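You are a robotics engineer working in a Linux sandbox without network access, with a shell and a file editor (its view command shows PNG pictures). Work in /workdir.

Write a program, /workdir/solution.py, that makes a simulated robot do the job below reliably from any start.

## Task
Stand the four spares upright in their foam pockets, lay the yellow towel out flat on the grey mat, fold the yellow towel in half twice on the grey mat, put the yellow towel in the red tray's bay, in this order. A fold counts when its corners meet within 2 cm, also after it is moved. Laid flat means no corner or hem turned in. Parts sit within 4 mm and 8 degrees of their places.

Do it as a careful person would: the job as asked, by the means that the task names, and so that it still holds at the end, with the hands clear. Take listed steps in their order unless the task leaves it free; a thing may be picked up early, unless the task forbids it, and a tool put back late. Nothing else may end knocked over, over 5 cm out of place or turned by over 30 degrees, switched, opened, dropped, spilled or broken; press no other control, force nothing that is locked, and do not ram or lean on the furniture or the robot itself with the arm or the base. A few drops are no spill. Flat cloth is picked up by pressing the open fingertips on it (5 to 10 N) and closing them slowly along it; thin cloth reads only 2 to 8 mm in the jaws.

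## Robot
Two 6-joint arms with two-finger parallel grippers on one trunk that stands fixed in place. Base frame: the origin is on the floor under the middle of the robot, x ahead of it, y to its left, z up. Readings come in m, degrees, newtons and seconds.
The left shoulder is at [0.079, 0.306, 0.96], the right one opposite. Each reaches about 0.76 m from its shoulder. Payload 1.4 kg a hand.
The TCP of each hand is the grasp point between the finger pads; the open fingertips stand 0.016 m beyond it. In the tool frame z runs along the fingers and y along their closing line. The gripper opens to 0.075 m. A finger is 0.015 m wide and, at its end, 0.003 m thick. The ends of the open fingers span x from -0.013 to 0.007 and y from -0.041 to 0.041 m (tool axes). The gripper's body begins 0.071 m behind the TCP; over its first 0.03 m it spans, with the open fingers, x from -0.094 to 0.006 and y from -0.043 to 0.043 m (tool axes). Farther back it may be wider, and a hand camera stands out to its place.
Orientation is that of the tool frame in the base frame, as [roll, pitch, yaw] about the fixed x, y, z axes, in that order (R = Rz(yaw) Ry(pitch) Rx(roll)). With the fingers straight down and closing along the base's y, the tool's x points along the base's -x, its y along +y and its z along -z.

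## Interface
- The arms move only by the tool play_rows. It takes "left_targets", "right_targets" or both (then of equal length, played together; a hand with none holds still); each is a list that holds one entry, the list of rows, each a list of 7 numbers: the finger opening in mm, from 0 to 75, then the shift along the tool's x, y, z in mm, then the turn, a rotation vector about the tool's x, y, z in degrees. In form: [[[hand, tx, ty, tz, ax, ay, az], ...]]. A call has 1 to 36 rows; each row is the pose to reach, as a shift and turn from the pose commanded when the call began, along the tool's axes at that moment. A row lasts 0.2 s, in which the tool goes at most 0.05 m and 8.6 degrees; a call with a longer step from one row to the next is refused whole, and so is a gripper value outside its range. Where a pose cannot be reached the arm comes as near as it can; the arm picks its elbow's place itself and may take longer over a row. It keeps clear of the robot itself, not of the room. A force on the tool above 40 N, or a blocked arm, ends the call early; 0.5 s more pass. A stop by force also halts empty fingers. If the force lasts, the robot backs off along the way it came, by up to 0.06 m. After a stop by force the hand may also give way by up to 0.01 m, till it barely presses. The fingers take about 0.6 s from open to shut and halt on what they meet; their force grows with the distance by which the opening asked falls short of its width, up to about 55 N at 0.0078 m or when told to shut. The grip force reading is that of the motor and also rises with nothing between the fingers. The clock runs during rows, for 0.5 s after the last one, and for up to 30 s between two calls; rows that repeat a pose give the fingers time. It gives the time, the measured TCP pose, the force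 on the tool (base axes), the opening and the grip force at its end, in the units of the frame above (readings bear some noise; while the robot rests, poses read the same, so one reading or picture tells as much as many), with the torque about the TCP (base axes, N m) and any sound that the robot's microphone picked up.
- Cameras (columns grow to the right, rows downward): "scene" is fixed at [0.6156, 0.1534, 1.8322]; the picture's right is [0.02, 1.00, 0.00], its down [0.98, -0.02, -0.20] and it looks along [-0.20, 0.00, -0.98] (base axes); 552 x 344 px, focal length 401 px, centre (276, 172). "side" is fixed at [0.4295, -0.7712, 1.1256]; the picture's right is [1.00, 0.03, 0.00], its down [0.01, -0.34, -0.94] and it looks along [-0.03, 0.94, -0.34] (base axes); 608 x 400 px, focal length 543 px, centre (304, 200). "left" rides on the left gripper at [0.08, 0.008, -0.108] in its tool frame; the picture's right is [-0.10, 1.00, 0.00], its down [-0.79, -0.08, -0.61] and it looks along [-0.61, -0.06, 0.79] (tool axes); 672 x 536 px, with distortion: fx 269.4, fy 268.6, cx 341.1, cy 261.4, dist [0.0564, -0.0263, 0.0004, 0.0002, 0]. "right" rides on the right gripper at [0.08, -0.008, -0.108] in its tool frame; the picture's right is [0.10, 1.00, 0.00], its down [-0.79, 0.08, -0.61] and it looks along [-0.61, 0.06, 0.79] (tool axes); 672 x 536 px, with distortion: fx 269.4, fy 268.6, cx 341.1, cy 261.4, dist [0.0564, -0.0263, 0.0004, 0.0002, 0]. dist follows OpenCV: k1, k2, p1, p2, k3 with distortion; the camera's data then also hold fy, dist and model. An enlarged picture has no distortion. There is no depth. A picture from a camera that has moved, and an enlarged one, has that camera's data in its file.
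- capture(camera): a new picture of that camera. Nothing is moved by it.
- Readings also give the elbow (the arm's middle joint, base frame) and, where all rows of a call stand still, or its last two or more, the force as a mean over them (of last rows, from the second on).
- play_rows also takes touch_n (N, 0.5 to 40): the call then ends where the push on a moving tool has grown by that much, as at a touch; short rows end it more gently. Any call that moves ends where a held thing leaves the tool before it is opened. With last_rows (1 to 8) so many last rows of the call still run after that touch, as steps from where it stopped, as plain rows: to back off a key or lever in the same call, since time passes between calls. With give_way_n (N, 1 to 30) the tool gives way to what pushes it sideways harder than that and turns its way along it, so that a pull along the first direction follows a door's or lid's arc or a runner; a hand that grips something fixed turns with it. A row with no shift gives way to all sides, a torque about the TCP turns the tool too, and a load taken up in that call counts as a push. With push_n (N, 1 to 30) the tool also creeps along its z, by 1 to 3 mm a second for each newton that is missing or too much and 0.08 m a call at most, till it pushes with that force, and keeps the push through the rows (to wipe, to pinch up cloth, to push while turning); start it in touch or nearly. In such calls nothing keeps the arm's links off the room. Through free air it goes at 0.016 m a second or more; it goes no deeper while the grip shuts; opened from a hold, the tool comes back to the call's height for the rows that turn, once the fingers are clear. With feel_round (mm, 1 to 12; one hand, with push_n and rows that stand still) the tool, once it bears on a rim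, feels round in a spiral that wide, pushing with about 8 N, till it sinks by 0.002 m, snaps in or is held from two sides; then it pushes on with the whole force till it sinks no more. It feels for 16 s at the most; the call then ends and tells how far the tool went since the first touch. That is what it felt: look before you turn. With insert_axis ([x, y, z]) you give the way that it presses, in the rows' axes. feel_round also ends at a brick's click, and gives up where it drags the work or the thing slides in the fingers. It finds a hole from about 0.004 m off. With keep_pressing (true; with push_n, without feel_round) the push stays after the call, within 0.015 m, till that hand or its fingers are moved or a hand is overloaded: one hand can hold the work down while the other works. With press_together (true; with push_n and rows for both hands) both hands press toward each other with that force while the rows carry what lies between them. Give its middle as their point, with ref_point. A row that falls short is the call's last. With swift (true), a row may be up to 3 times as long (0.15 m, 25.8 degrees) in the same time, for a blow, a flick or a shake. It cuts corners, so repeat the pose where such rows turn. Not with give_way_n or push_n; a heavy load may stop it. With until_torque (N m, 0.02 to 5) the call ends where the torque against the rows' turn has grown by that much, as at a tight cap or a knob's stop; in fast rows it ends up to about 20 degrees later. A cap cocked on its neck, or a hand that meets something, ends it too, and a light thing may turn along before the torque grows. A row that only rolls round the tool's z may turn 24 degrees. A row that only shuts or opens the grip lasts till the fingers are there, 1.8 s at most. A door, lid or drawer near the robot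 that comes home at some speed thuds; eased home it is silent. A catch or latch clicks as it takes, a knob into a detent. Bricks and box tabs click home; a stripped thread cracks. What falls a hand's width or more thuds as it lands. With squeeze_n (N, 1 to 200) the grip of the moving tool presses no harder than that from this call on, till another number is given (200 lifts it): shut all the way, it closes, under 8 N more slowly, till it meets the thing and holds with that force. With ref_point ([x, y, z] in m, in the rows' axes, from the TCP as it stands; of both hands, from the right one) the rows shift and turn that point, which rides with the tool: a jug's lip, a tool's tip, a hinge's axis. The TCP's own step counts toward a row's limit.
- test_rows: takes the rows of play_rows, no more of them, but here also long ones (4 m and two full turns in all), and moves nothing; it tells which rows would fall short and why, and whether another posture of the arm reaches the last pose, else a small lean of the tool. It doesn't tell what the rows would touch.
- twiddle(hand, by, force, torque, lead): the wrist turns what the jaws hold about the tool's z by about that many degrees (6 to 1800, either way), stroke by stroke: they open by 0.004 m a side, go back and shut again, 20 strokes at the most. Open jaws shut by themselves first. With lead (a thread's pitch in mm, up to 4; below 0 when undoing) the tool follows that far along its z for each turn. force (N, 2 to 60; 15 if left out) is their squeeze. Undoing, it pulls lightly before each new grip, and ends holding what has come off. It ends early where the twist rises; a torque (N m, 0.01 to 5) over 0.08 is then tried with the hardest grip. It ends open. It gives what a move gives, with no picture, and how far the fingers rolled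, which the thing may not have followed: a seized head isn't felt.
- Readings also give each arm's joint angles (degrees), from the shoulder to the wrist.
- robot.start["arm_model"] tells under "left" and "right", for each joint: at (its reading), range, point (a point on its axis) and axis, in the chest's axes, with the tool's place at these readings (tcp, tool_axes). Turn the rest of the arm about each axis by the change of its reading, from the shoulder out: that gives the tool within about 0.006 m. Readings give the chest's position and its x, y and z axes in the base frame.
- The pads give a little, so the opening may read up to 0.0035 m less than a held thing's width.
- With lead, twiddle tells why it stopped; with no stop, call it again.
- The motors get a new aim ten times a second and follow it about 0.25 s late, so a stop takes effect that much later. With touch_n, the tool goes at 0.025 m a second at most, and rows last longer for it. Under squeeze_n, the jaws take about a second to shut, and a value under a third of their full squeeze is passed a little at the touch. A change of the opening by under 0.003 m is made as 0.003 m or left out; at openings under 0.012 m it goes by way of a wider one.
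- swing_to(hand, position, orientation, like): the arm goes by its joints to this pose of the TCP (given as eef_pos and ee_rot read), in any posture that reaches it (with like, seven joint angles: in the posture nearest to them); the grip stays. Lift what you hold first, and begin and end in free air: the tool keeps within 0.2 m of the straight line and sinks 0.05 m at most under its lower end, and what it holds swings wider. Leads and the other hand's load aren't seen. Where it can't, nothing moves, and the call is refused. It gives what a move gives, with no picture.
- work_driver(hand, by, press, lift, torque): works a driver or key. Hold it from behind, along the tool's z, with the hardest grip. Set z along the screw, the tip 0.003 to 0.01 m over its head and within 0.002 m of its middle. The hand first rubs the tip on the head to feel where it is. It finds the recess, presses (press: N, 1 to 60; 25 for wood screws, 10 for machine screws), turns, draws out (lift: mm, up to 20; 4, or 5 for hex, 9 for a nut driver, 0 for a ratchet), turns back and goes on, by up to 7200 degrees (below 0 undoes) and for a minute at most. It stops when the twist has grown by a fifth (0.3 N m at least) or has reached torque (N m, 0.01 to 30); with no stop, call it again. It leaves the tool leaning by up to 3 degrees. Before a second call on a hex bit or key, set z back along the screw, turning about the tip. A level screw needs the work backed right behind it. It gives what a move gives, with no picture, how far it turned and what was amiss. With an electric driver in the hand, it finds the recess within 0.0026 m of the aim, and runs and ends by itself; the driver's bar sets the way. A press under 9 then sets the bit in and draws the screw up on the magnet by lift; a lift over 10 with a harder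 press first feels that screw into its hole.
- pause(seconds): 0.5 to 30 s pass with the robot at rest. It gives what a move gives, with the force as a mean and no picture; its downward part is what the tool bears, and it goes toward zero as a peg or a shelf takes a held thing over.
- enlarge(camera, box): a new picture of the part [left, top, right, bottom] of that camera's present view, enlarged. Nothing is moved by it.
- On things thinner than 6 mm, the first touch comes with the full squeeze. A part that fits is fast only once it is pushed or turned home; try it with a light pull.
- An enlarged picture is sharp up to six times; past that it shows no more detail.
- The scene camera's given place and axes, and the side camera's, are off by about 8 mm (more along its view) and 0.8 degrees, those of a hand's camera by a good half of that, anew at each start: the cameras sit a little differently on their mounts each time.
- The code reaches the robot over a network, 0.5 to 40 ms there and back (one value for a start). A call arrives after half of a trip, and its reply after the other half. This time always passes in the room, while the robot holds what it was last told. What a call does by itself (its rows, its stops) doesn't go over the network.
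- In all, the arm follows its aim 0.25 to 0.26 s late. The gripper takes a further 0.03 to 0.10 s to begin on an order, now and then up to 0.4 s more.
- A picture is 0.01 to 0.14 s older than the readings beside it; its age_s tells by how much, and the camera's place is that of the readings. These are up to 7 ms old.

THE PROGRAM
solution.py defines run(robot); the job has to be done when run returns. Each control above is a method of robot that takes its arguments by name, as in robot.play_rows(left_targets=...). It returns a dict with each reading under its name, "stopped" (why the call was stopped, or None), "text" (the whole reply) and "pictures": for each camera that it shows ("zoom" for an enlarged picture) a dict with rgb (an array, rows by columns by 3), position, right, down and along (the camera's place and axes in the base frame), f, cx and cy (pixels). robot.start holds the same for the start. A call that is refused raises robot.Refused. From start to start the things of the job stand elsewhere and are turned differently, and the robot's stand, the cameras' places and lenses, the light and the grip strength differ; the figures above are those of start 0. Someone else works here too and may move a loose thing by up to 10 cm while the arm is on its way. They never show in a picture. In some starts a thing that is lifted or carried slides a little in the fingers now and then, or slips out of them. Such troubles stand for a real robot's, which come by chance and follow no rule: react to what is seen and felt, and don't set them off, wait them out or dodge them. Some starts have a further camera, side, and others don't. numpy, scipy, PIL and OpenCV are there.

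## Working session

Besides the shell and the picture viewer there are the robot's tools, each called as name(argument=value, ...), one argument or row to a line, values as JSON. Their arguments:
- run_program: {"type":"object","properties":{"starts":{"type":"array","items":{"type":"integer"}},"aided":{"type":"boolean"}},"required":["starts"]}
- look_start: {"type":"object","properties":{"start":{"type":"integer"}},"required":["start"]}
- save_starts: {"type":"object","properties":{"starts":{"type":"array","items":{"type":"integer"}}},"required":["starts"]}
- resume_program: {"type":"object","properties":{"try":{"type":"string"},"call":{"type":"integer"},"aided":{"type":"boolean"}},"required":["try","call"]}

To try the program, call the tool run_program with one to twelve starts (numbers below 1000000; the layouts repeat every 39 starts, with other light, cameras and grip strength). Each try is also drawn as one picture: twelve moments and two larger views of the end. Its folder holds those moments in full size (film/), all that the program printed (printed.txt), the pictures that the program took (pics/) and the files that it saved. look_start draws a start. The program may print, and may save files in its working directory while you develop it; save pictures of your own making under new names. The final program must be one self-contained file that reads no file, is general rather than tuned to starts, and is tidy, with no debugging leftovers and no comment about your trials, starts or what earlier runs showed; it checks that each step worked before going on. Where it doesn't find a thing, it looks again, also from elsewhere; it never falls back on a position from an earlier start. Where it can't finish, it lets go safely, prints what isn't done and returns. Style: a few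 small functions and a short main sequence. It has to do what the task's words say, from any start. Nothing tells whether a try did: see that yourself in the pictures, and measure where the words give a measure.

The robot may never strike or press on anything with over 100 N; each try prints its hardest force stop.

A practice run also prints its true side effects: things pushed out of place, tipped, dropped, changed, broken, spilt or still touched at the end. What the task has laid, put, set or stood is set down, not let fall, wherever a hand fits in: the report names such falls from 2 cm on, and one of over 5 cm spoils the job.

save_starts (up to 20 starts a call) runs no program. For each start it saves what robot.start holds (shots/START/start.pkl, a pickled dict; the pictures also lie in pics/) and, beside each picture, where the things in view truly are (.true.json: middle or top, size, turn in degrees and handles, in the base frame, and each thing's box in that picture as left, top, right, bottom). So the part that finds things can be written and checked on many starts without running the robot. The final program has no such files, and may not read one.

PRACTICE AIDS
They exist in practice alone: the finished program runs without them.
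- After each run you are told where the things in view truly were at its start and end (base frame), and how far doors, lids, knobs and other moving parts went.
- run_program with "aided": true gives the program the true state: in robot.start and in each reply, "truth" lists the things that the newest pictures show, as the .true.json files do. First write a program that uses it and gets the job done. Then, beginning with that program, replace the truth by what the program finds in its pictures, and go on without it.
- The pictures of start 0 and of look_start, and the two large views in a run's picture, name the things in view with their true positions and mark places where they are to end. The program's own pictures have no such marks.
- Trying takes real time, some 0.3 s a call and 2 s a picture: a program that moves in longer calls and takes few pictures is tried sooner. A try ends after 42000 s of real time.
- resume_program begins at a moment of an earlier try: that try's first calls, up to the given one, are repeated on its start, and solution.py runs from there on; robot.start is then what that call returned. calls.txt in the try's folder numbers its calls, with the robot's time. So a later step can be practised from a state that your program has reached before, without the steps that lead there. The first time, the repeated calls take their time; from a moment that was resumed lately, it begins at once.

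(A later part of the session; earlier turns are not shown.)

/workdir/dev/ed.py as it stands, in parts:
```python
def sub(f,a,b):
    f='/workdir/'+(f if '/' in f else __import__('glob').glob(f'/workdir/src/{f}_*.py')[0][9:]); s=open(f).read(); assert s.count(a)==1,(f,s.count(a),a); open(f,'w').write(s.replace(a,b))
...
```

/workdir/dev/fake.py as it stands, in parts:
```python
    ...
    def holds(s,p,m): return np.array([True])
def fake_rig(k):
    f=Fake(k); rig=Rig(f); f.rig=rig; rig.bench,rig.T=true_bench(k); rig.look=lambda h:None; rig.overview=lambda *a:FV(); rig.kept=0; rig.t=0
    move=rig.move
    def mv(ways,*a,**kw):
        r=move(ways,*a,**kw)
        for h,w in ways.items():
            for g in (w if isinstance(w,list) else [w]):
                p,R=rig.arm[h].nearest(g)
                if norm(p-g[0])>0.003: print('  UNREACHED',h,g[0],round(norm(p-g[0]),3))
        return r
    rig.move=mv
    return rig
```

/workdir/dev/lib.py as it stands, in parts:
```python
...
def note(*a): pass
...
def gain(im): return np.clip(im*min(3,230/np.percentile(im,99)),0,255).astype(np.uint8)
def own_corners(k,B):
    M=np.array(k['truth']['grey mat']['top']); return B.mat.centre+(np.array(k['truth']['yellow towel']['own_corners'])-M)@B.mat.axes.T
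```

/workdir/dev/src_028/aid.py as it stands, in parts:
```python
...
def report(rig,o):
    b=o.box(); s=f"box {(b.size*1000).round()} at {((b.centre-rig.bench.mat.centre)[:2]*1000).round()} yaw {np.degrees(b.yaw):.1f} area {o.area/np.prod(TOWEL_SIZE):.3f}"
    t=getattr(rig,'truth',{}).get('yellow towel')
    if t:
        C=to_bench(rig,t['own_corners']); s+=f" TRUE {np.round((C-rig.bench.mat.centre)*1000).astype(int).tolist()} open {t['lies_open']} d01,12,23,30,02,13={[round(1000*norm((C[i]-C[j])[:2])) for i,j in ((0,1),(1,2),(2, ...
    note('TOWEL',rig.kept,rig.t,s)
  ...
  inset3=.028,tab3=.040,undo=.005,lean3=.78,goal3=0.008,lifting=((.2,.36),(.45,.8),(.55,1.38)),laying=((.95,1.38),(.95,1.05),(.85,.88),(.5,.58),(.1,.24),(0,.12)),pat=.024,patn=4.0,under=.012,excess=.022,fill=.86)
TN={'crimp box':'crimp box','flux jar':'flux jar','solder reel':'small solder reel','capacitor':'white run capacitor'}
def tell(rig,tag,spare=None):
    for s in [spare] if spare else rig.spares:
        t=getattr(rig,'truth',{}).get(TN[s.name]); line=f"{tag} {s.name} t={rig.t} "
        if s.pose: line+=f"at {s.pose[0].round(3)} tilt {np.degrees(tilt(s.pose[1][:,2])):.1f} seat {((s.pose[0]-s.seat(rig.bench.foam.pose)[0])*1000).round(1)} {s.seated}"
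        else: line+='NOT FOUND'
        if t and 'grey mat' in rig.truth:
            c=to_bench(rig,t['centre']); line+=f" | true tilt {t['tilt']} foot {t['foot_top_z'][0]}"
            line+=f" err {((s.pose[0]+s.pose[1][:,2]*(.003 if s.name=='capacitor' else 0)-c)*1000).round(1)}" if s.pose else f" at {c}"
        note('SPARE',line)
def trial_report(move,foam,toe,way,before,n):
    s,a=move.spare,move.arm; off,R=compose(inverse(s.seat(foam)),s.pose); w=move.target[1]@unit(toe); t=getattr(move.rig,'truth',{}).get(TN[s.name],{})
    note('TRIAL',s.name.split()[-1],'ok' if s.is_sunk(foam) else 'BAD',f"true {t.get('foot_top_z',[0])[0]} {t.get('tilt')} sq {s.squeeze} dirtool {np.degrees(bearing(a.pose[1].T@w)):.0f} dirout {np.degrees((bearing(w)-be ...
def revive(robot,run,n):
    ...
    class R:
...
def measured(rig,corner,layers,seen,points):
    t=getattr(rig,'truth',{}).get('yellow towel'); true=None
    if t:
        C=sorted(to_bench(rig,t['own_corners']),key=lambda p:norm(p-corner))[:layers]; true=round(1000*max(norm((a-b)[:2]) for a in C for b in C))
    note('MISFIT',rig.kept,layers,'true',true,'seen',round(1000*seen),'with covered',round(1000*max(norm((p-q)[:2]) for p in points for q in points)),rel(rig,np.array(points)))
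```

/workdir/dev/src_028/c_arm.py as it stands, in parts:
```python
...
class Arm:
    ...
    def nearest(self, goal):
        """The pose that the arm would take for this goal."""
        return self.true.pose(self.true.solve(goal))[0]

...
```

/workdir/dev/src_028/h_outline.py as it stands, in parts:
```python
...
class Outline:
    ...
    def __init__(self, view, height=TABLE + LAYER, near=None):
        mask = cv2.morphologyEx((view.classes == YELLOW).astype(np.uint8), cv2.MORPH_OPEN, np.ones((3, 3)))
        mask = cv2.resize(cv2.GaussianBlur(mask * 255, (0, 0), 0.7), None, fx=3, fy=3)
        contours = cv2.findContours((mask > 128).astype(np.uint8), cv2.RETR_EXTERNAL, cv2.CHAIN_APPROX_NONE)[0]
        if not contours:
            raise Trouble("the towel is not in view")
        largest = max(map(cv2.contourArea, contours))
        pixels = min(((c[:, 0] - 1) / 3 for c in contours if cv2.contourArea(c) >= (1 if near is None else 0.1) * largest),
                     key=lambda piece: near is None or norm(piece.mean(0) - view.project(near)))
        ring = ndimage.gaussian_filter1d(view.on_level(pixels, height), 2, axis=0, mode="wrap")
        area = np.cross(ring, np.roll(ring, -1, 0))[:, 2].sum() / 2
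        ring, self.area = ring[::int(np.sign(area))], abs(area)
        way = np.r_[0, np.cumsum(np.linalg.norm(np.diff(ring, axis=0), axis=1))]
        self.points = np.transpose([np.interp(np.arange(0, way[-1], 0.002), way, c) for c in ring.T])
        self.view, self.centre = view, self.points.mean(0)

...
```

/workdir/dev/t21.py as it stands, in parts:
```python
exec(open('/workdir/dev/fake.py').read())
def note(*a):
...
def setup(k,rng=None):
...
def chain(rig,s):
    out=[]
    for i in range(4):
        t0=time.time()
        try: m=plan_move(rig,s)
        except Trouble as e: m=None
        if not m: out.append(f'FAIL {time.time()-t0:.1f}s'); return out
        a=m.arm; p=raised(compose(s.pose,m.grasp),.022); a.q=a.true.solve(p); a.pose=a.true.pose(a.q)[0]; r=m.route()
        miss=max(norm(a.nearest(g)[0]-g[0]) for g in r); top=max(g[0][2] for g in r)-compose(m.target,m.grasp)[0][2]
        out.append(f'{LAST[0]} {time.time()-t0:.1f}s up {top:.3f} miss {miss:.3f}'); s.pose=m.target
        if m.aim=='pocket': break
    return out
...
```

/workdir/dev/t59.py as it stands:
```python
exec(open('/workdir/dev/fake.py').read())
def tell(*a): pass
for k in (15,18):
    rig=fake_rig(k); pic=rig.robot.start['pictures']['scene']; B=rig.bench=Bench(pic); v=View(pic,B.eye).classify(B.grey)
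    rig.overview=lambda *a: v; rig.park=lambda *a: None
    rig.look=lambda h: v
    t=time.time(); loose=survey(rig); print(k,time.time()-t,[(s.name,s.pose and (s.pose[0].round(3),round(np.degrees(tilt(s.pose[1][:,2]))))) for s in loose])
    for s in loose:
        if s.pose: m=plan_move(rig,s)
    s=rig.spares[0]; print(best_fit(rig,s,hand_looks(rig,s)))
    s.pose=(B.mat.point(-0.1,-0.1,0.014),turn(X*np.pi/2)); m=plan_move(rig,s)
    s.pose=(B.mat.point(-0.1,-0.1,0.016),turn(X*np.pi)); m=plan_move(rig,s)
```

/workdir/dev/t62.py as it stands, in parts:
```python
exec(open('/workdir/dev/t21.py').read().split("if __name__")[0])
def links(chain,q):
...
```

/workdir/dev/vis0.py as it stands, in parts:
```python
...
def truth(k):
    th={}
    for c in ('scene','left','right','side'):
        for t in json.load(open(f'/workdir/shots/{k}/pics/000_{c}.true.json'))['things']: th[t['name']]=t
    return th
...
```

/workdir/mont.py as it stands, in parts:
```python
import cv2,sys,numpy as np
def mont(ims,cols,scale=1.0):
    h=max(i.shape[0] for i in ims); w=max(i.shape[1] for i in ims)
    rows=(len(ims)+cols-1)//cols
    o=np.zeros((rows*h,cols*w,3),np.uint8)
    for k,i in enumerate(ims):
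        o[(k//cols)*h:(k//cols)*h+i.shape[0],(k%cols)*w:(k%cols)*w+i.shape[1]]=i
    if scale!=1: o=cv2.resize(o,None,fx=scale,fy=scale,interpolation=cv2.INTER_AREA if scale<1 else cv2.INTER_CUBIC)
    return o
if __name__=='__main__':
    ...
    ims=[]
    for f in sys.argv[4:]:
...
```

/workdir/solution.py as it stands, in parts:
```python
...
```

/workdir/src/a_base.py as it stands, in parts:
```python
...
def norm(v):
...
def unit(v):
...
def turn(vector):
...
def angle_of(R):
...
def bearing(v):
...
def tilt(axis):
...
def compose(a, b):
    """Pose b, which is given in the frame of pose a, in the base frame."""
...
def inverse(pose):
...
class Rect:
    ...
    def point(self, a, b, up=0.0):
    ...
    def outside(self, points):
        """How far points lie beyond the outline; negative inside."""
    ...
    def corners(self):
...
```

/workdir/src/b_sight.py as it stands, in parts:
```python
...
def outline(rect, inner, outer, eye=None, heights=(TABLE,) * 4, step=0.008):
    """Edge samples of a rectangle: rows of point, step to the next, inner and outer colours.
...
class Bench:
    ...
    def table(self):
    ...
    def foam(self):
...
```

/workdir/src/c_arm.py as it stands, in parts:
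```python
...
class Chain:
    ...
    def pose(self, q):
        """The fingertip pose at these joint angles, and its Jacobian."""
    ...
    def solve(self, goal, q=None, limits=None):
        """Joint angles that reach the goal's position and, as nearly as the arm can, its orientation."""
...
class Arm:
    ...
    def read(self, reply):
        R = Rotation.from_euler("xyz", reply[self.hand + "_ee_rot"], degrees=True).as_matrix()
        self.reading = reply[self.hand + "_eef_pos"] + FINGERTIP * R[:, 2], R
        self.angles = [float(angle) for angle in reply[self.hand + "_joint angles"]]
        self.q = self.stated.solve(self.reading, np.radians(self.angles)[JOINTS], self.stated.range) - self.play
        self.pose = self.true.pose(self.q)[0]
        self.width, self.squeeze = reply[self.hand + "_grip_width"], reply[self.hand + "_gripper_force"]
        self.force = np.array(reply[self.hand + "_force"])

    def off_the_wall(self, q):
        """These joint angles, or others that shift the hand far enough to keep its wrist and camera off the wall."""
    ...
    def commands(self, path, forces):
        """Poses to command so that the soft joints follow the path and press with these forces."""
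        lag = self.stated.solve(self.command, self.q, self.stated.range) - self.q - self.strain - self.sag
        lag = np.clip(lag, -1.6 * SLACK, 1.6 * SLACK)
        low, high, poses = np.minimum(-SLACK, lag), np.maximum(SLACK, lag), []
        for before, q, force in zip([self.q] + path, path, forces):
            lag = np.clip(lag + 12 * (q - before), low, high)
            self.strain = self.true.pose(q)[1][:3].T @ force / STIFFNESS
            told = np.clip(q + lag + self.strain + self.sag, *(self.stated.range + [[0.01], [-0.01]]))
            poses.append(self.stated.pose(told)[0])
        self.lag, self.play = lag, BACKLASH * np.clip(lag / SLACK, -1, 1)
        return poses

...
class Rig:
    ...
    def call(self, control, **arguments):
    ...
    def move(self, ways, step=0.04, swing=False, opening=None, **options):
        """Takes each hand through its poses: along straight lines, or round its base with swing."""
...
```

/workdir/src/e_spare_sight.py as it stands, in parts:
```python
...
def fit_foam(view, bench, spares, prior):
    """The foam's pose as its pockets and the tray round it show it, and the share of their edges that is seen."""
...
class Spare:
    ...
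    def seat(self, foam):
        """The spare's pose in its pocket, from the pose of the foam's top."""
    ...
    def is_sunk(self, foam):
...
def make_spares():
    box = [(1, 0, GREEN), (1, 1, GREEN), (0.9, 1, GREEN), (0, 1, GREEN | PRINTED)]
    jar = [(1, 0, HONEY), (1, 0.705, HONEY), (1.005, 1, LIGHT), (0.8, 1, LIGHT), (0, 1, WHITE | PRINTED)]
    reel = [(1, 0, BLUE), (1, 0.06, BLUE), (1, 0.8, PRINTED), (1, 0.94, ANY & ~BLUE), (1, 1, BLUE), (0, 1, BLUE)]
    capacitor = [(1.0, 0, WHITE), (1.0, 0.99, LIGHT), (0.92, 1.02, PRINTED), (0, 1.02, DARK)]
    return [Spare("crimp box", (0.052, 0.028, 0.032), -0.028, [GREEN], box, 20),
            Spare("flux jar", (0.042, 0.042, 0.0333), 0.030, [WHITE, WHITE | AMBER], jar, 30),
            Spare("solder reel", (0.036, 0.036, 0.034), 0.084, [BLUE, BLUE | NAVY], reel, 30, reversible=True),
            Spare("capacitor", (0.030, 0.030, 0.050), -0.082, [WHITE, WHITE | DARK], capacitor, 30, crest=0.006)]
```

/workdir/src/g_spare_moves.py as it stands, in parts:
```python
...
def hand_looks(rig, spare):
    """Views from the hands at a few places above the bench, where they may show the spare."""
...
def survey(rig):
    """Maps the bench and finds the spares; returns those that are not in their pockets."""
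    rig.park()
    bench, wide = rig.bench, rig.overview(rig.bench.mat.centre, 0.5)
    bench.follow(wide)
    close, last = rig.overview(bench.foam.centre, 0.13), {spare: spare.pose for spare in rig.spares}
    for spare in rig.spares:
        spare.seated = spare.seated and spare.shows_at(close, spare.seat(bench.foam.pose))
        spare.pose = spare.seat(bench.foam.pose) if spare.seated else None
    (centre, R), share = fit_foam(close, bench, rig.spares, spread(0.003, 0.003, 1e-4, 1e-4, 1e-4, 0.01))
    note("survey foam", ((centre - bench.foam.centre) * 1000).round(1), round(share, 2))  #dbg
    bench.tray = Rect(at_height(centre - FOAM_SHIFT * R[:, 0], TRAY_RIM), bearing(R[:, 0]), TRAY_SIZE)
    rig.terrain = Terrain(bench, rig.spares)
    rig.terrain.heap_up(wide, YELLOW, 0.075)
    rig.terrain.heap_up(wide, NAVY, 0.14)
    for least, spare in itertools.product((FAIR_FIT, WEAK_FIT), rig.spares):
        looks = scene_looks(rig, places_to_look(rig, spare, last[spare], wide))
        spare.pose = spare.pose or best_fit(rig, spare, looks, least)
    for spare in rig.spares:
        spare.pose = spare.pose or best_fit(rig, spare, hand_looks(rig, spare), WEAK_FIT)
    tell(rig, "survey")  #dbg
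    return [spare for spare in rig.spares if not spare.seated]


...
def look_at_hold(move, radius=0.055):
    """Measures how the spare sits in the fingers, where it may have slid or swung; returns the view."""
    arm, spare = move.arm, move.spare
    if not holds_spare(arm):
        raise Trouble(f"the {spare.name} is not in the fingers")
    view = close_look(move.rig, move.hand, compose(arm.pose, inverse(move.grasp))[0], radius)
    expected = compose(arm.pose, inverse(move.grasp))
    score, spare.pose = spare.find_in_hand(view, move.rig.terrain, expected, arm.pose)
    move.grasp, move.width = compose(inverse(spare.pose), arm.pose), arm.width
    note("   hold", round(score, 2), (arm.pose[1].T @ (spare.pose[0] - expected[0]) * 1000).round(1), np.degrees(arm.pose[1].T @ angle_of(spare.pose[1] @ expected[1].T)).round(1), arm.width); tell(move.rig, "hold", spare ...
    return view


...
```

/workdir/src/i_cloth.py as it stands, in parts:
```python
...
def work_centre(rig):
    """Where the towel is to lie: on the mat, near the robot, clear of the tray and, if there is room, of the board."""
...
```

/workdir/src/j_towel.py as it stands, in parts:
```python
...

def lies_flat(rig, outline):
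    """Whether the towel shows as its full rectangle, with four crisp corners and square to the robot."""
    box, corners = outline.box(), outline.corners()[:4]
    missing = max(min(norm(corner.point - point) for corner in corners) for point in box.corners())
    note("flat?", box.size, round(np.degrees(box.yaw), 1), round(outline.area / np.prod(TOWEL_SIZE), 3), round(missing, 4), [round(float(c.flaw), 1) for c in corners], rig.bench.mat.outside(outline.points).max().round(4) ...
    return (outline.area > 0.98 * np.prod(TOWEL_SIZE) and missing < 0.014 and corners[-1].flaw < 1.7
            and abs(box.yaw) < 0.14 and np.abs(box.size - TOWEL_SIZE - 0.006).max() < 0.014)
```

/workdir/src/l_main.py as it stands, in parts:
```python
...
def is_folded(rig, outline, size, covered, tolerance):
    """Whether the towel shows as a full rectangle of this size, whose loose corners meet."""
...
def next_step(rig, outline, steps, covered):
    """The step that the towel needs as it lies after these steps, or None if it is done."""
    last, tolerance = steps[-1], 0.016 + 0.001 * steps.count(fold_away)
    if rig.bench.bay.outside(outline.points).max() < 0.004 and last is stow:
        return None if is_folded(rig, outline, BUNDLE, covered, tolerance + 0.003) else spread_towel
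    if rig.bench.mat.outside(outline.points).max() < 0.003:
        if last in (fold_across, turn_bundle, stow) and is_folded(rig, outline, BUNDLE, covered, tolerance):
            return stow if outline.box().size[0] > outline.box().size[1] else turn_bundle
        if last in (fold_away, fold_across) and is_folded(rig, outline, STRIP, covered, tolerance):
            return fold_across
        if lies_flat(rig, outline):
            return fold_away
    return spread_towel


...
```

```bash
cd /workdir; cat dev/ed.py dev/lib.py | head -60; cat > dev/dbg_helpers.py <<'EOF'


# ---------------------------------------------------------------- logging during development
def to_bench(rig,P):
    M=np.array(rig.truth['grey mat']['top']); return rig.bench.mat.centre+(np.array(P)-M)@rig.bench.mat.axes.T
def report(rig,o):
    b=o.box(); s=f"box {(b.size*1000).round()} at {((b.centre-rig.bench.mat.centre)[:2]*1000).round()} yaw {np.degrees(b.yaw):.1f} area {o.area/np.prod(TOWEL_SIZE):.3f}"
    t=getattr(rig,'truth',{}).get('yellow towel')
    if t:
        C=to_bench(rig,t['own_corners']); s+=f" TRUE {np.round((C-rig.bench.mat.centre)*1000).astype(int).tolist()} open {t['lies_open']} d01,12,23,30,02,13={[round(1000*norm((C[i]-C[j])[:2])) for i,j in ((0,1),(1,2),(2,3),(3,0),(0,2),(1,3))]}"
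    note('TOWEL',rig.kept,rig.t,s)
def rel(rig,p): return np.round((p-rig.bench.mat.centre)*1000).astype(int).tolist()
def glance(rig,tag):
    if not hasattr(rig,'truth'): return
    rig.call('enlarge',camera='scene',box=[0,0,*rig.scene['rgb'].shape[1::-1]])
    t=rig.truth.get('yellow towel')
    if t: note('GLANCE',tag,rig.t,rel(rig,to_bench(rig,t['own_corners'])),{h:(rel(rig,a.pose[0]),a.width) for h,a in rig.arm.items() if a.opening==0})
TN={'crimp box':'crimp box','flux jar':'flux jar','solder reel':'small solder reel','capacitor':'white run capacitor'}
def tell(rig,tag,spare=None):
    for s in [spare] if spare else rig.spares:
        t=getattr(rig,'truth',{}).get(TN[s.name]); line=f"{tag} {s.name} t={rig.t} "
        if s.pose: line+=f"at {s.pose[0].round(3)} tilt {np.degrees(tilt(s.pose[1][:,2])):.1f} seat {((s.pose[0]-s.seat(rig.bench.foam.pose)[0])*1000).round(1)} {s.seated}"
        else: line+='NOT FOUND'
        if t and 'grey mat' in rig.truth:
            c=to_bench(rig,t['centre']); line+=f" | true tilt {t['tilt']} foot {t['foot_top_z'][0]}"
            line+=f" err {((s.pose[0]+s.pose[1][:,2]*(.003 if s.name=='capacitor' else 0)-c)*1000).round(1)}" if s.pose else f" at {c}"
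        note('SPARE',line)
def trial_report(move,foam,toe,way,before,n):
    s,a=move.spare,move.arm; off,R=compose(inverse(s.seat(foam)),s.pose); w=move.target[1]@unit(toe); t=getattr(move.rig,'truth',{}).get(TN[s.name],{})
    note('TRIAL',s.name.split()[-1],'ok' if s.is_sunk(foam) else 'BAD',f"true {t.get('foot_top_z',[0])[0]} {t.get('tilt')} sq {s.squeeze} dirtool {np.degrees(bearing(a.pose[1].T@w)):.0f} dirout {np.degrees((bearing(w)-bearing(a.pose[0]-a.base)+np.pi)%(2*np.pi)-np.pi):.0f} n {n} dz {1000*(a.pose[0]-way[-1][0])[2]:.1f} off {(off*1000).round(1)} tilt {np.degrees(tilt(R[:,2])):.1f} yaw {np.degrees(np.arcsin(R[0,1])):.1f} slip {np.degrees(norm(angle_of(before[1].T@move.grasp[1])[:2])):.1f}")
def inspect(rig,last,outline):
    t=getattr(rig,'truth',{}).get('yellow towel')
    if t and last in (fold_away,fold_across,turn_bundle,stow):
        C=to_bench(rig,t['own_corners']); D=[norm((a-b)[:2]) for a,b in itertools.combinations(C,2)]
        note('SPREAD',last.__name__,rig.kept,[round(1000*d) for d in sorted(D)][:2 if max(D)>.15 else 6],{})
def measured(rig,corner,layers,seen,points):
    t=getattr(rig,'truth',{}).get('yellow towel'); true=None
    if t:
        C=sorted(to_bench(rig,t['own_corners']),key=lambda p:norm(p-corner))[:layers]; true=round(1000*max(norm((a-b)[:2]) for a in C for b in C))
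    note('MISFIT',rig.kept,layers,'true',true,'seen',round(1000*seen),'with covered',round(1000*max(norm((p-q)[:2]) for p in points for q in points)),rel(rig,np.array(points)))
EOF
cat > dev/build.py <<'EOF'
import glob, sys, re, ast
mode = sys.argv[1]; out = sys.argv[2] if len(sys.argv) > 2 else '/workdir/solution.py'
text = ''.join(open(f).read() for f in sorted(glob.glob('/workdir/src/[a-z]_*.py')))
tidy = ''.join(l for l in text.splitlines(True) if not l.rstrip().endswith('#dbg'))
ast.parse(tidy)
for i, l in enumerate(tidy.splitlines(), 1):
    if len(l) > 120: print('LONG', i, len(l), l.strip()[:70])
for w in ('note(', 'glance(', 'tell(', 'truth', 'pickle', 'open('):
    if w in tidy: print('LEFTOVER', w)
open(out, 'w').write(tidy if mode == 'tidy' else text + open('/workdir/dev/dbg_helpers.py').read())
print(mode, len(tidy.splitlines()), 'tidy lines ->', out)
EOF
cat > dev/names.py <<'EOF'
# undefined / unused names in a built file
import ast, sys, builtins, symtable, re
src = open(sys.argv[1]).read(); tree = ast.parse(src)
top = symtable.symtable(src, 'x', 'exec'); defined = {s.get_name() for s in top.get_symbols() if s.is_assigned() or s.is_imported() or s.is_namespace()}
used = set()
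def walk(t):
    for s in t.get_symbols():
        if s.is_referenced() and (s.is_global() or t is top):
            used.add(s.get_name())
            if s.get_name() not in defined and not hasattr(builtins, s.get_name()): print('UNDEFINED', s.get_name(), 'in', t.get_name())
    for c in t.get_children(): walk(c)
walk(top); print('unused globals', sorted(defined - used))
attrs = [n.attr for n in ast.walk(tree) if isinstance(n, ast.Attribute) and isinstance(n.ctx, ast.Load)]
stored = {n.attr for n in ast.walk(tree) if isinstance(n, ast.Attribute) and isinstance(n.ctx, ast.Store)}
methods = {f.name for c in ast.walk(tree) if isinstance(c, ast.ClassDef) for f in c.body if isinstance(f, ast.FunctionDef)}
print('unused attributes', sorted((stored | methods) - set(attrs) - {'__init__'}))
for f in ast.walk(tree):
    if isinstance(f, ast.FunctionDef):
        st = {n.id for n in ast.walk(f) if isinstance(n, ast.Name) and isinstance(n.ctx, ast.Store)} | {a.arg for a in f.args.args}
        ld = {n.id for n in ast.walk(f) if isinstance(n, ast.Name) and isinstance(n.ctx, ast.Load)}
        if st - ld - {'_', 'self'}: print('unused in', f.name, st - ld - {'_', 'self'})
EOF
python dev/build.py tidy /tmp/tidy.py; python dev/names.py /tmp/tidy.py; python dev/build.py debug /tmp/dbg.py; python dev/names.py /tmp/dbg.py
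```

```text
def sub(f,a,b):
    f='/workdir/'+(f if '/' in f else __import__('glob').glob(f'/workdir/src/{f}_*.py')[0][9:]); s=open(f).read(); assert s.count(a)==1,(f,s.count(a),a); open(f,'w').write(s.replace(a,b))
def cut(f,a,z,b):
    """Replaces from a up to (not including) z."""
    f='/workdir/'+(f if '/' in f else __import__('glob').glob(f'/workdir/src/{f}_*.py')[0][9:]); s=open(f).read(); assert s.count(a)==1,(f,s.count(a),a); i=s.index(a); j=s.index(z,i+1) if z else len(s); open(f,'w').write(s[:i]+b+s[j:])
import sys,glob,json,re,pickle; sys.path[:0]=['/workdir/dev','/workdir']
for _f in sorted(glob.glob(__import__('os').environ.get('SRC','/workdir/src')+'/[a-z]_*.py')): exec(compile(open(_f).read(),_f,'exec'))
from mont import mont
from vis0 import load,truth
np.set_printoptions(precision=4,suppress=True,linewidth=200)
def note(*a): pass
PAL={GREY:(128,128,128),DARK:(30,30,30),WHITE:(255,255,255),WOOD:(130,180,220),RED:(0,0,255),PALE:(150,200,120),YELLOW:(0,220,255),GREEN:(0,160,0),BLUE:(255,60,0),NAVY:(120,40,0),AMBER:(0,130,255)}
def paint(v):
    im=np.zeros(v.rgb.shape,np.uint8)
    for k,c in PAL.items(): im[v.classes==k]=c
    return im
def bgr(v): return v.rgb[...,::-1].astype(np.uint8).copy()
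def dots(im,uv,c=(255,0,255),r=1,s=1):
    for u in np.asarray(uv).reshape(-1,2): cv2.circle(im,(int(((u[0]+.5)*s-.5)*16),int(((u[1]+.5)*s-.5)*16)),int(16*r),c,-1,cv2.LINE_AA,4)
    return im
class Obj: pass
def old_grey(f,B):
    d=f.rsplit('/',1)[0]; tag=f.split('_')[-1][:-4]
    if tag=='near': tag=glob.glob(f"{d}/v{int(f.split('/v')[-1][:3])-1:03d}_*")[0].split('_')[-1][:-4]
    k=pickle.load(open(sorted(glob.glob(f'{d}/v*_{tag}.pkl'))[0],'rb')); return View(k['picture'],k['pose']).find_grey(B.mat.centre,0.42)
def kept(f):
    k=pickle.load(open(f,'rb')); B=Bench.__new__(Bench); B.eye=k['bench']['eye']
    for n in ('mat','tray','board'): setattr(B,n,Rect(*k['bench'][n]))
    v=View(k['picture'],k['pose']); v.classify(k['grey'] if 'grey' in k else old_grey(f,B))
    return k,B,v
def gain(im): return np.clip(im*min(3,230/np.percentile(im,99)),0,255).astype(np.uint8)
def own_corners(k,B):
    M=np.array(k['truth']['grey mat']['top']); return B.mat.centre+(np.array(k['truth']['yellow towel']['own_corners'])-M)@B.mat.axes.T
LONG 1436 123 pixels = min(((c[:, 0] - 1) / 3 for c in contours if cv2.contourArea(c
tidy 2089 tidy lines -> /tmp/tidy.py
unused globals ['run']
unused attributes ['force', 'lag']
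unused in survey {'share'}
unused in look_at_hold {'score'}
unused in lies_flat {'rig'}
LONG 1436 123 pixels = min(((c[:, 0] - 1) / 3 for c in contours if cv2.contourArea(c
debug 2089 tidy lines -> /tmp/dbg.py
unused globals ['run', 'time']
unused attributes ['lag']
unused in inspect {'outline'}
```

```bash
cd /workdir; cat > /tmp/e2.py <<'EOF'
exec(open('dev/ed.py').read())
sub('h','''        largest = max(map(cv2.contourArea, contours))
        pixels = min(((c[:, 0] - 1) / 3 for c in contours if cv2.contourArea(c) >= (1 if near is None else 0.1) * largest),
''','''        least = max(map(cv2.contourArea, contours)) * (1 if near is None else 0.1)
        pixels = min(((c[:, 0] - 1) / 3 for c in contours if cv2.contourArea(c) >= least),
''')
sub('c','''self.force = np.array(reply[self.hand + "_force"])''','''self.force = np.array(reply[self.hand + "_force"])  #dbg''')
sub('c','''self.lag, self.play = lag, BACKLASH''','''self.play = BACKLASH''')
sub('g','''    (centre, R), share = fit_foam(close''','''    (centre, R), _ = fit_foam(close''')
sub('g','''round(share, 2))  #dbg
    bench.tray''','''round(_, 2))  #dbg
    bench.tray''')
sub('g','''    score, spare.pose = spare.find_in_hand''','''    _, spare.pose = spare.find_in_hand''')
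sub('g','''note("   hold", round(score, 2)''','''note("   hold", round(_, 2)''')
sub('j','def lies_flat(rig, outline):','def lies_flat(outline):')
sub('j',', rig.bench.mat.outside(outline.points).max().round(4), box.centre - work_centre(rig))  #dbg',', box.centre)  #dbg')
sub('l','lies_flat(rig, outline)','lies_flat(outline)')
sub('l','is_folded(rig, outline, BUNDLE, covered, tolerance):','is_folded(rig, outline, BUNDLE, covered, tolerance + 0.002):')
sub('dev/fake.py','''p,R=rig.arm[h].nearest(g)''','''p,R=nearest(rig.arm[h],g)''')
sub('dev/fake.py','''def fake_rig(k):''','''def nearest(a,g): return a.true.pose(a.off_the_wall(a.true.solve(g)))[0]
def fake_rig(k):''')
sub('dev/fake.py','''    move=rig.move
''','''    move=rig.move
    for a in rig.arm.values(): a.leftmost=rig.bench.table.corners()[2:,1].min()-0.05
''')
sub('dev/t21.py','a.nearest(g)','nearest(a,g)')
sub('dev/t59.py','hand_looks(rig,s)))','hand_looks(rig,s),WEAK_FIT))')
EOF
python /tmp/e2.py; python dev/build.py tidy /tmp/tidy.py; python dev/names.py /tmp/tidy.py; (timeout 500 python dev/t59.py 2>&1 | tail -20) & (timeout 500 python dev/t5.py 0 7 13 2>&1 | grep -v COLLIDES | tail -120); wait
```

```text
tidy 2088 tidy lines -> /tmp/tidy.py
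unused globals ['run']
unused attributes []
===== 7 [0.54  0.185] [0.4725 0.1823 0.735 ]
TOWEL 0 3.9 box [139. 240.] at [-46. -45.] yaw 5.7 area 0.242
pinch left [-28, -164, 0] [-0.5936  0.8048  0.    ] 0.28 False 0.03 pitch 16 lean 4
TOWEL 0 28.5 box [126. 221.] at [-130.   47.] yaw -18.4 area 0.197
trail 0.46 0.291 0.0
pinch right [-194, -48, 0] [0.7071 0.7071 0.    ] 0.14 False 0.03 pitch 8 lean 4
stretch 0.314 0.23 [np.float64(104.0), np.float64(-95.0)]
TOWEL 0 64.3 box [126. 221.] at [ -54. -101.] yaw 18.4 area 0.197
trail 0.46 0.3 0.0
pinch left [-119, -6, 0] [ 0.7071 -0.7071  0.    ] 0.0 False 0.03 pitch 0 lean 4
stretch 0.478 0.46 [np.float64(94.0), np.float64(88.0)]
TOWEL 0 92.9 box [210. 440.] at [-112.   -3.] yaw -0.0 area 0.564
hems [0.535  0.4108 0.79  ] [(0.77, [0.323, 0.252]), (0.12, [0.323, 0.112])]
hems [ 0.535  -0.0462  0.79  ] [(0.44, [0.323, 0.252]), (0.45, [0.323, 0.112])]
TOWEL 0 98.3 box [210. 440.] at [-112.   -3.] yaw -0.0 area 0.564
hems [0.535  0.4108 0.79  ] [(0.48, [0.323, 0.252]), (0.29, [0.323, 0.112])]
pinch right [-217, 67, 0] [ 0.9864 -0.1644  0.    ] 0.56 False 0.03 pitch 32 lean 4
stretch 0.377 0.35 [np.float64(180.0), np.float64(180.0)]
   end tilt [array([7., 1.]), array([23., 16.])]
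TOWEL 0 135.2 box [275. 370.] at [-68.  -3.] yaw 11.5 area 1.000
pinch left [-236, 138, 0] [0.9801 0.1987 0.    ] 0.0 False 0.024 pitch 0 lean 5
pinch right [-168, -198, 0] [0.9801 0.1987 0.    ] 0.14 False 0.024 pitch -8 lean 5
stretch 0.369 0.35 [np.float64(0.0), np.float64(180.0)]
   end tilt [array([6., 0.]), array([23., 16.])]
TOWEL 0 169.3 box [280. 378.] at [-68.  -3.] yaw 1.1 area 1.040
pinch left [-211, 169, 0] [0.9998 0.02   0.    ] 0.0 True 0.0195 pitch 0 lean 6
pinch right [-204, -180, 0] [0.9998 0.02   0.    ] 0.0 True 0.0155 pitch 0 lean 8
FOLD left start [-211, 183, 3] end [-74, 188, 3] b [-70, 183, 0] w 0.008
FOLD right start [-204, -194, 3] end [-66, -190, 3] b [-78, -176, 0] w 0.008
   end tilt [array([-13.,   2.]), array([-3., 17.])]
TOWEL 0 202.4 box [140. 378.] at [-140.   -3.] yaw 1.1 area 0.520
pinch left [-129, -176, 0] [-0.02    0.9998  0.    ] 0.0 True 0.03 pitch 0 lean 11
FOLD left start [-128, -191, 3] end [-136, 186, 3] b [-131, 167, 0] w 0.008 shove 0.016
   end tilt [array([  5., -51.]), array([ 0., -0.])]
TOWEL 0 234.2 box [140. 190.] at [-140.   91.] yaw 1.1 area 0.261
   end tilt [array([ 0., -0.]), array([ 0., -0.])]
TOWEL 0 252.7 box [190. 140.] at [-113. -105.] yaw 1.1 area 0.261
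pinch right [-209, -65, 0] [0.9998 0.02   0.    ] 0.0 True 0.04 pitch 0 lean 15
   end tilt [array([ 0., -0.]), array([15.,  0.])]
time 284.5
===== 13 [0.54  0.085] [0.4725 0.0947 0.735 ]
TOWEL 0 3.3 box [139. 240.] at [-46. -45.] yaw 5.7 area 0.242
pinch right [-28, -164, 0] [-0.5936  0.8048  0.    ] 0.14 False 0.03 pitch 8 lean 4
TOWEL 0 25.5 box [126. 221.] at [-54.   4.] yaw 18.4 area 0.197
trail 0.46 0.3 0.0
pinch left [-119, 99, 0] [ 0.7071 -0.7071  0.    ] 0.0 False 0.03 pitch 0 lean 4
stretch 0.302 0.23 [np.float64(94.0), np.float64(88.0)]
TOWEL 0 56.0 box [126. 221.] at [-130.   59.] yaw -18.4 area 0.197
trail 0.46 0.291 0.0
pinch right [-195, -35, 0] [0.7071 0.7071 0.    ] 0.0 False 0.03 pitch 0 lean 4
stretch 0.464 0.46 [np.float64(104.0), np.float64(-95.0)]
TOWEL 0 83.3 box [210. 440.] at [-112.   10.] yaw -0.0 area 0.564
hems [0.535  0.3232 0.79  ] [(0.26, [0.323, 0.165]), (0.93, [0.323, 0.025])]
hems [ 0.535  -0.1337  0.79  ] [(0.65, [0.323, 0.165]), (0.5, [0.323, 0.025])]
TOWEL 0 91.5 box [210. 440.] at [-112.   10.] yaw -0.0 area 0.564
hems [0.535  0.3232 0.79  ] [(0.41, [0.323, 0.165]), (0.43, [0.323, 0.025])]
pinch right [-217, -60, 0] [0.9864 0.1644 0.    ] 0.0 False 0.03 pitch 0 lean 4
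stretch 0.369 0.35 [np.float64(180.0), np.float64(180.0)]
   end tilt [array([ 6., -0.]), array([17.,  8.])]
TOWEL 0 124.4 box [275. 370.] at [-67.  10.] yaw 11.5 area 1.000
pinch left [-236, 150, 0] [0.9801 0.1987 0.    ] 0.0 False 0.024 pitch 0 lean 5
pinch right [-168, -185, 0] [0.9801 0.1987 0.    ] 0.0 False 0.024 pitch 0 lean 5
stretch 0.375 0.35 [np.float64(0.0), np.float64(180.0)]
   end tilt [array([ 7., -1.]), array([17.,  8.])]
TOWEL 0 159.1 box [280. 378.] at [-68.  10.] yaw 1.1 area 1.040
pinch left [-211, 182, 0] [0.9998 0.02   0.    ] 0.0 True 0.0195 pitch 0 lean 6
pinch right [-204, -168, 0] [0.9998 0.02   0.    ] 0.0 True 0.0155 pitch 0 lean 8
FOLD left start [-211, 196, 3] end [-74, 200, 3] b [-70, 194, 0] w 0.008
FOLD right start [-204, -182, 3] end [-66, -178, 3] b [-78, -162, 0] w 0.008
   end tilt [array([-13.,  -1.]), array([-8., 10.])]
TOWEL 0 191.6 box [140. 378.] at [-140.   10.] yaw 1.1 area 0.520
pinch left [-128, -179, 0] [-0.02    0.9998  0.    ] 0.42 True 0.03 pitch 24 lean 11
FOLD left start [-128, -179, 3] end [-136, 199, 3] b [-131, 179, 0] w 0.008 shove 0
   end tilt [array([  1., -54.]), array([ 0., -0.])]
TOWEL 0 222.0 box [140. 190.] at [-140.  104.] yaw 1.1 area 0.261
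   end tilt [array([-0.,  0.]), array([ 0., -0.])]
TOWEL 0 242.3 box [190. 140.] at [-113. -105.] yaw 1.1 area 0.261
pinch right [-209, -65, 0] [0.9998 0.02   0.    ] 0.0 True 0.04 pitch 0 lean 15
   end tilt [array([ 0., -0.]), array([15.,  0.])]
time 273.1
survey foam [-0.1 -0.4 -0. ] 0.56
15 7.043957710266113 [('crimp box', (array([0.509, 0.418, 0.762]), 82)), ('flux jar', (array([0.665, 0.395, 0.757]), 17)), ('solder reel', (array([0.512, 0.492, 0.761]), 0)), ('capacitor', (array([0.685, 0.482, 0.751]), 90))]
plan crimp box left lay price 0.47 tries 54 pick tilt 14 place tilt 0 open 0.020 [0.3384 0.0204 0.749 ] [0.25 0.97 0.  ]
plan flux jar left stand price 1.01 tries 0 pick tilt 31 place tilt 23 open 0.020 [0.3834 0.0354 0.7517] [0. 0. 1.]
plan solder reel left stand price 0.26 tries 0 pick tilt 0 place tilt 0 open 0.020 [0.3834 0.0354 0.752 ] [0. 0. 1.]
plan capacitor left lay price 0.88 tries 38 pick tilt 34 place tilt 34 open 0.020 [0.3834 0.0354 0.75  ] [ 0.49  0.87 -0.  ]
None
survey foam [-0.3 -0.5 -0. ] 0.72
18 8.690046072006226 [('crimp box', (array([0.318, 0.399, 0.76 ]), 15)), ('flux jar', (array([0.33 , 0.478, 0.767]), 23)), ('solder reel', (array([0.489, 0.473, 0.761]), 0)), ('capacitor', (array([0.646, 0.513, 0.75 ]), 90))]
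plan crimp box left stand price 0.42 tries 0 pick tilt 15 place tilt 0 open 0.020 [0.3368 0.0706 0.751 ] [0. 0. 1.]
plan flux jar left stand price 0.45 tries 0 pick tilt 12 place tilt 11 open 0.020 [0.3368 0.0706 0.7517] [0. 0. 1.]
plan solder reel left stand price 0.04 tries 0 pick tilt 0 place tilt 0 open 0.020 [0.3368 0.0706 0.752 ] [0. 0. 1.]
plan capacitor left stand price 1.55 tries 5 pick tilt 45 place tilt 45 open 0.008 [0.2918 0.1006 0.76  ] [0. 0. 1.]
None
```

```bash
cd /workdir; (timeout 200 python dev/t21.py 52 13 2>&1 | cut -c1-170) & (cat > /tmp/t.py <<'EOF'
exec(open('/workdir/dev/t21.py').read().split("if __name__")[0])
rig=setup(15); B=rig.bench; s=rig.spares[0]
for at in ((-0.1,-0.1),(-0.15,0.1),(-0.15,0.0)):
  for z,R in ((0.014,turn(X*np.pi/2)),(0.016,turn(X*np.pi))):
    s.pose=(B.mat.point(*at,z),R); print(at,rig.terrain.at(s.pose[0]),chain(rig,s))
EOF
timeout 200 python /tmp/t.py | cut -c1-400); wait; python dev/build.py debug; cp -r src dev/src_031
```

```text
(-0.1, -0.1) 0.735 ['FAIL 0.1s']
(-0.1, -0.1) 0.735 ['FAIL 0.2s']
(-0.15, 0.1) 0.735 ['left lay price 0.17 tries 0 pick tilt 0 place tilt 0 open 0.020 [0.375 0.04  0.749] [-0.71  0.71  0.  ] 1.1s up 0.056 miss 0.000', 'right stand price 0.74 tries 0 pick tilt 34 place tilt 56 open 0.020 [0.375 0.1   0.751] [0. 0. 1.] 0.5s up 0.025 miss 0.000', 'right pocket price 0.23 tries 0 pick tilt 11 place tilt 11 open 0.020 [ 0.38  -0.173  0.757] [0. 0. 1.] 0.2s up 0.038 m
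(-0.15, 0.1) 0.735 ['left lay price 0.97 tries 7 pick tilt 56 place tilt 34 open 0.020 [0.36  0.325 0.761] [-1.  0.  0.] 1.8s up 0.018 miss 0.000', 'left stand price 0.97 tries 4 pick tilt 56 place tilt 34 open 0.020 [0.405 0.295 0.751] [0. 0. 1.] 0.2s up 0.026 miss 0.000', 'left stand price 0.00 tries 0 pick tilt 0 place tilt 0 open 0.020 [0.375 0.04  0.751] [0. 0. 1.] 0.5s up 0.063 miss 0.000', 
(-0.15, 0.0) 0.735 ['FAIL 0.1s']
(-0.15, 0.0) 0.735 ['left lay price 1.23 tries 8 pick tilt 56 place tilt 34 open 0.014 [0.39  0.34  0.761] [-0.87 -0.5   0.  ] 0.8s up 0.064 miss 0.000', 'left stand price 0.98 tries 6 pick tilt 56 place tilt 34 open 0.020 [0.42  0.295 0.751] [0. 0. 1.] 0.2s up 0.026 miss 0.000', 'left stand price 0.01 tries 0 pick tilt 0 place tilt 0 open 0.020 [0.375 0.04  0.751] [0. 0. 1.] 0.5s up 0.044 miss 0.
== 52 [0.54  0.085]
crimp [0.6  0.29] T18 left stand price 0.76 tries 0 pick tilt 8 place tilt 11 open 0.020 [0.375 0.015 0.751] [0. 0. 1.] 0.9s up 0.054 miss 0.000
      right pocket price 0.00 tries 0 pick tilt 0 place tilt 0 open 0.020 [ 0.38  -0.273  0.757] [0. 0. 1.] 0.1s up 0.037 miss 0.000
flux  [0.35 0.32] T0 left stand price 0.00 tries 0 pick tilt 0 place tilt 0 open 0.020 [0.375  0.015  0.7517] [0. 0. 1.] 1.3s up 0.031 miss 0.000
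      right pocket price 0.00 tries 0 pick tilt 0 place tilt 0 open 0.020 [ 0.38   -0.215   0.7577] [0. 0. 1.] 0.3s up 0.037 miss 0.000
solde [0.36 0.38] T0 left stand price 0.00 tries 0 pick tilt 0 place tilt 0 open 0.020 [0.375 0.015 0.752] [0. 0. 1.] 3.0s up 0.031 miss 0.000
      right pocket price 0.00 tries 0 pick tilt 0 place tilt 0 open 0.020 [ 0.38  -0.161  0.758] [0. 0. 1.] 0.3s up 0.046 miss 0.000
capac [0.48 0.47] T90 left stand price 0.66 tries 0 pick tilt 34 place tilt 56 open 0.020 [0.375 0.015 0.76 ] [0. 0. 1.] 0.4s up 0.016 miss 0.000
      right pocket price 0.00 tries 0 pick tilt 0 place tilt 0 open 0.020 [ 0.38  -0.327  0.766] [0. 0. 1.] 0.3s up 0.045 miss 0.000
== 13 [0.54  0.085]
crimp [0.6  0.29] T18 left stand price 0.76 tries 0 pick tilt 8 place tilt 11 open 0.020 [0.375 0.045 0.751] [0. 0. 1.] 0.9s up 0.065 miss 0.000
      right pocket price 0.16 tries 0 pick tilt 11 place tilt 11 open 0.020 [ 0.38  -0.273  0.757] [0. 0. 1.] 0.1s up 0.037 miss 0.000
flux  [0.35 0.32] T0 left stand price 0.00 tries 0 pick tilt 0 place tilt 0 open 0.020 [0.375  0.045  0.7517] [0. 0. 1.] 1.2s up 0.044 miss 0.000
      right pocket price 0.08 tries 0 pick tilt 0 place tilt 0 open 0.020 [ 0.38   -0.215   0.7577] [0. 0. 1.] 0.3s up 0.037 miss 0.000
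solde [0.36 0.38] T0 left stand price 0.00 tries 0 pick tilt 0 place tilt 0 open 0.020 [0.375 0.045 0.752] [0. 0. 1.] 2.9s up 0.044 miss 0.000
      right pocket price 0.08 tries 0 pick tilt 0 place tilt 0 open 0.020 [ 0.38  -0.161  0.758] [0. 0. 1.] 0.3s up 0.046 miss 0.000
capac [0.48 0.47] T90 left stand price 0.66 tries 0 pick tilt 34 place tilt 56 open 0.020 [0.375 0.045 0.76 ] [0. 0. 1.] 0.4s up 0.016 miss 0.000
      right pocket price 0.08 tries 0 pick tilt 0 place tilt 0 open 0.020 [ 0.38  -0.327  0.766] [0. 0. 1.] 0.3s up 0.047 miss 0.000
debug 2088 tidy lines -> /workdir/solution.py
```

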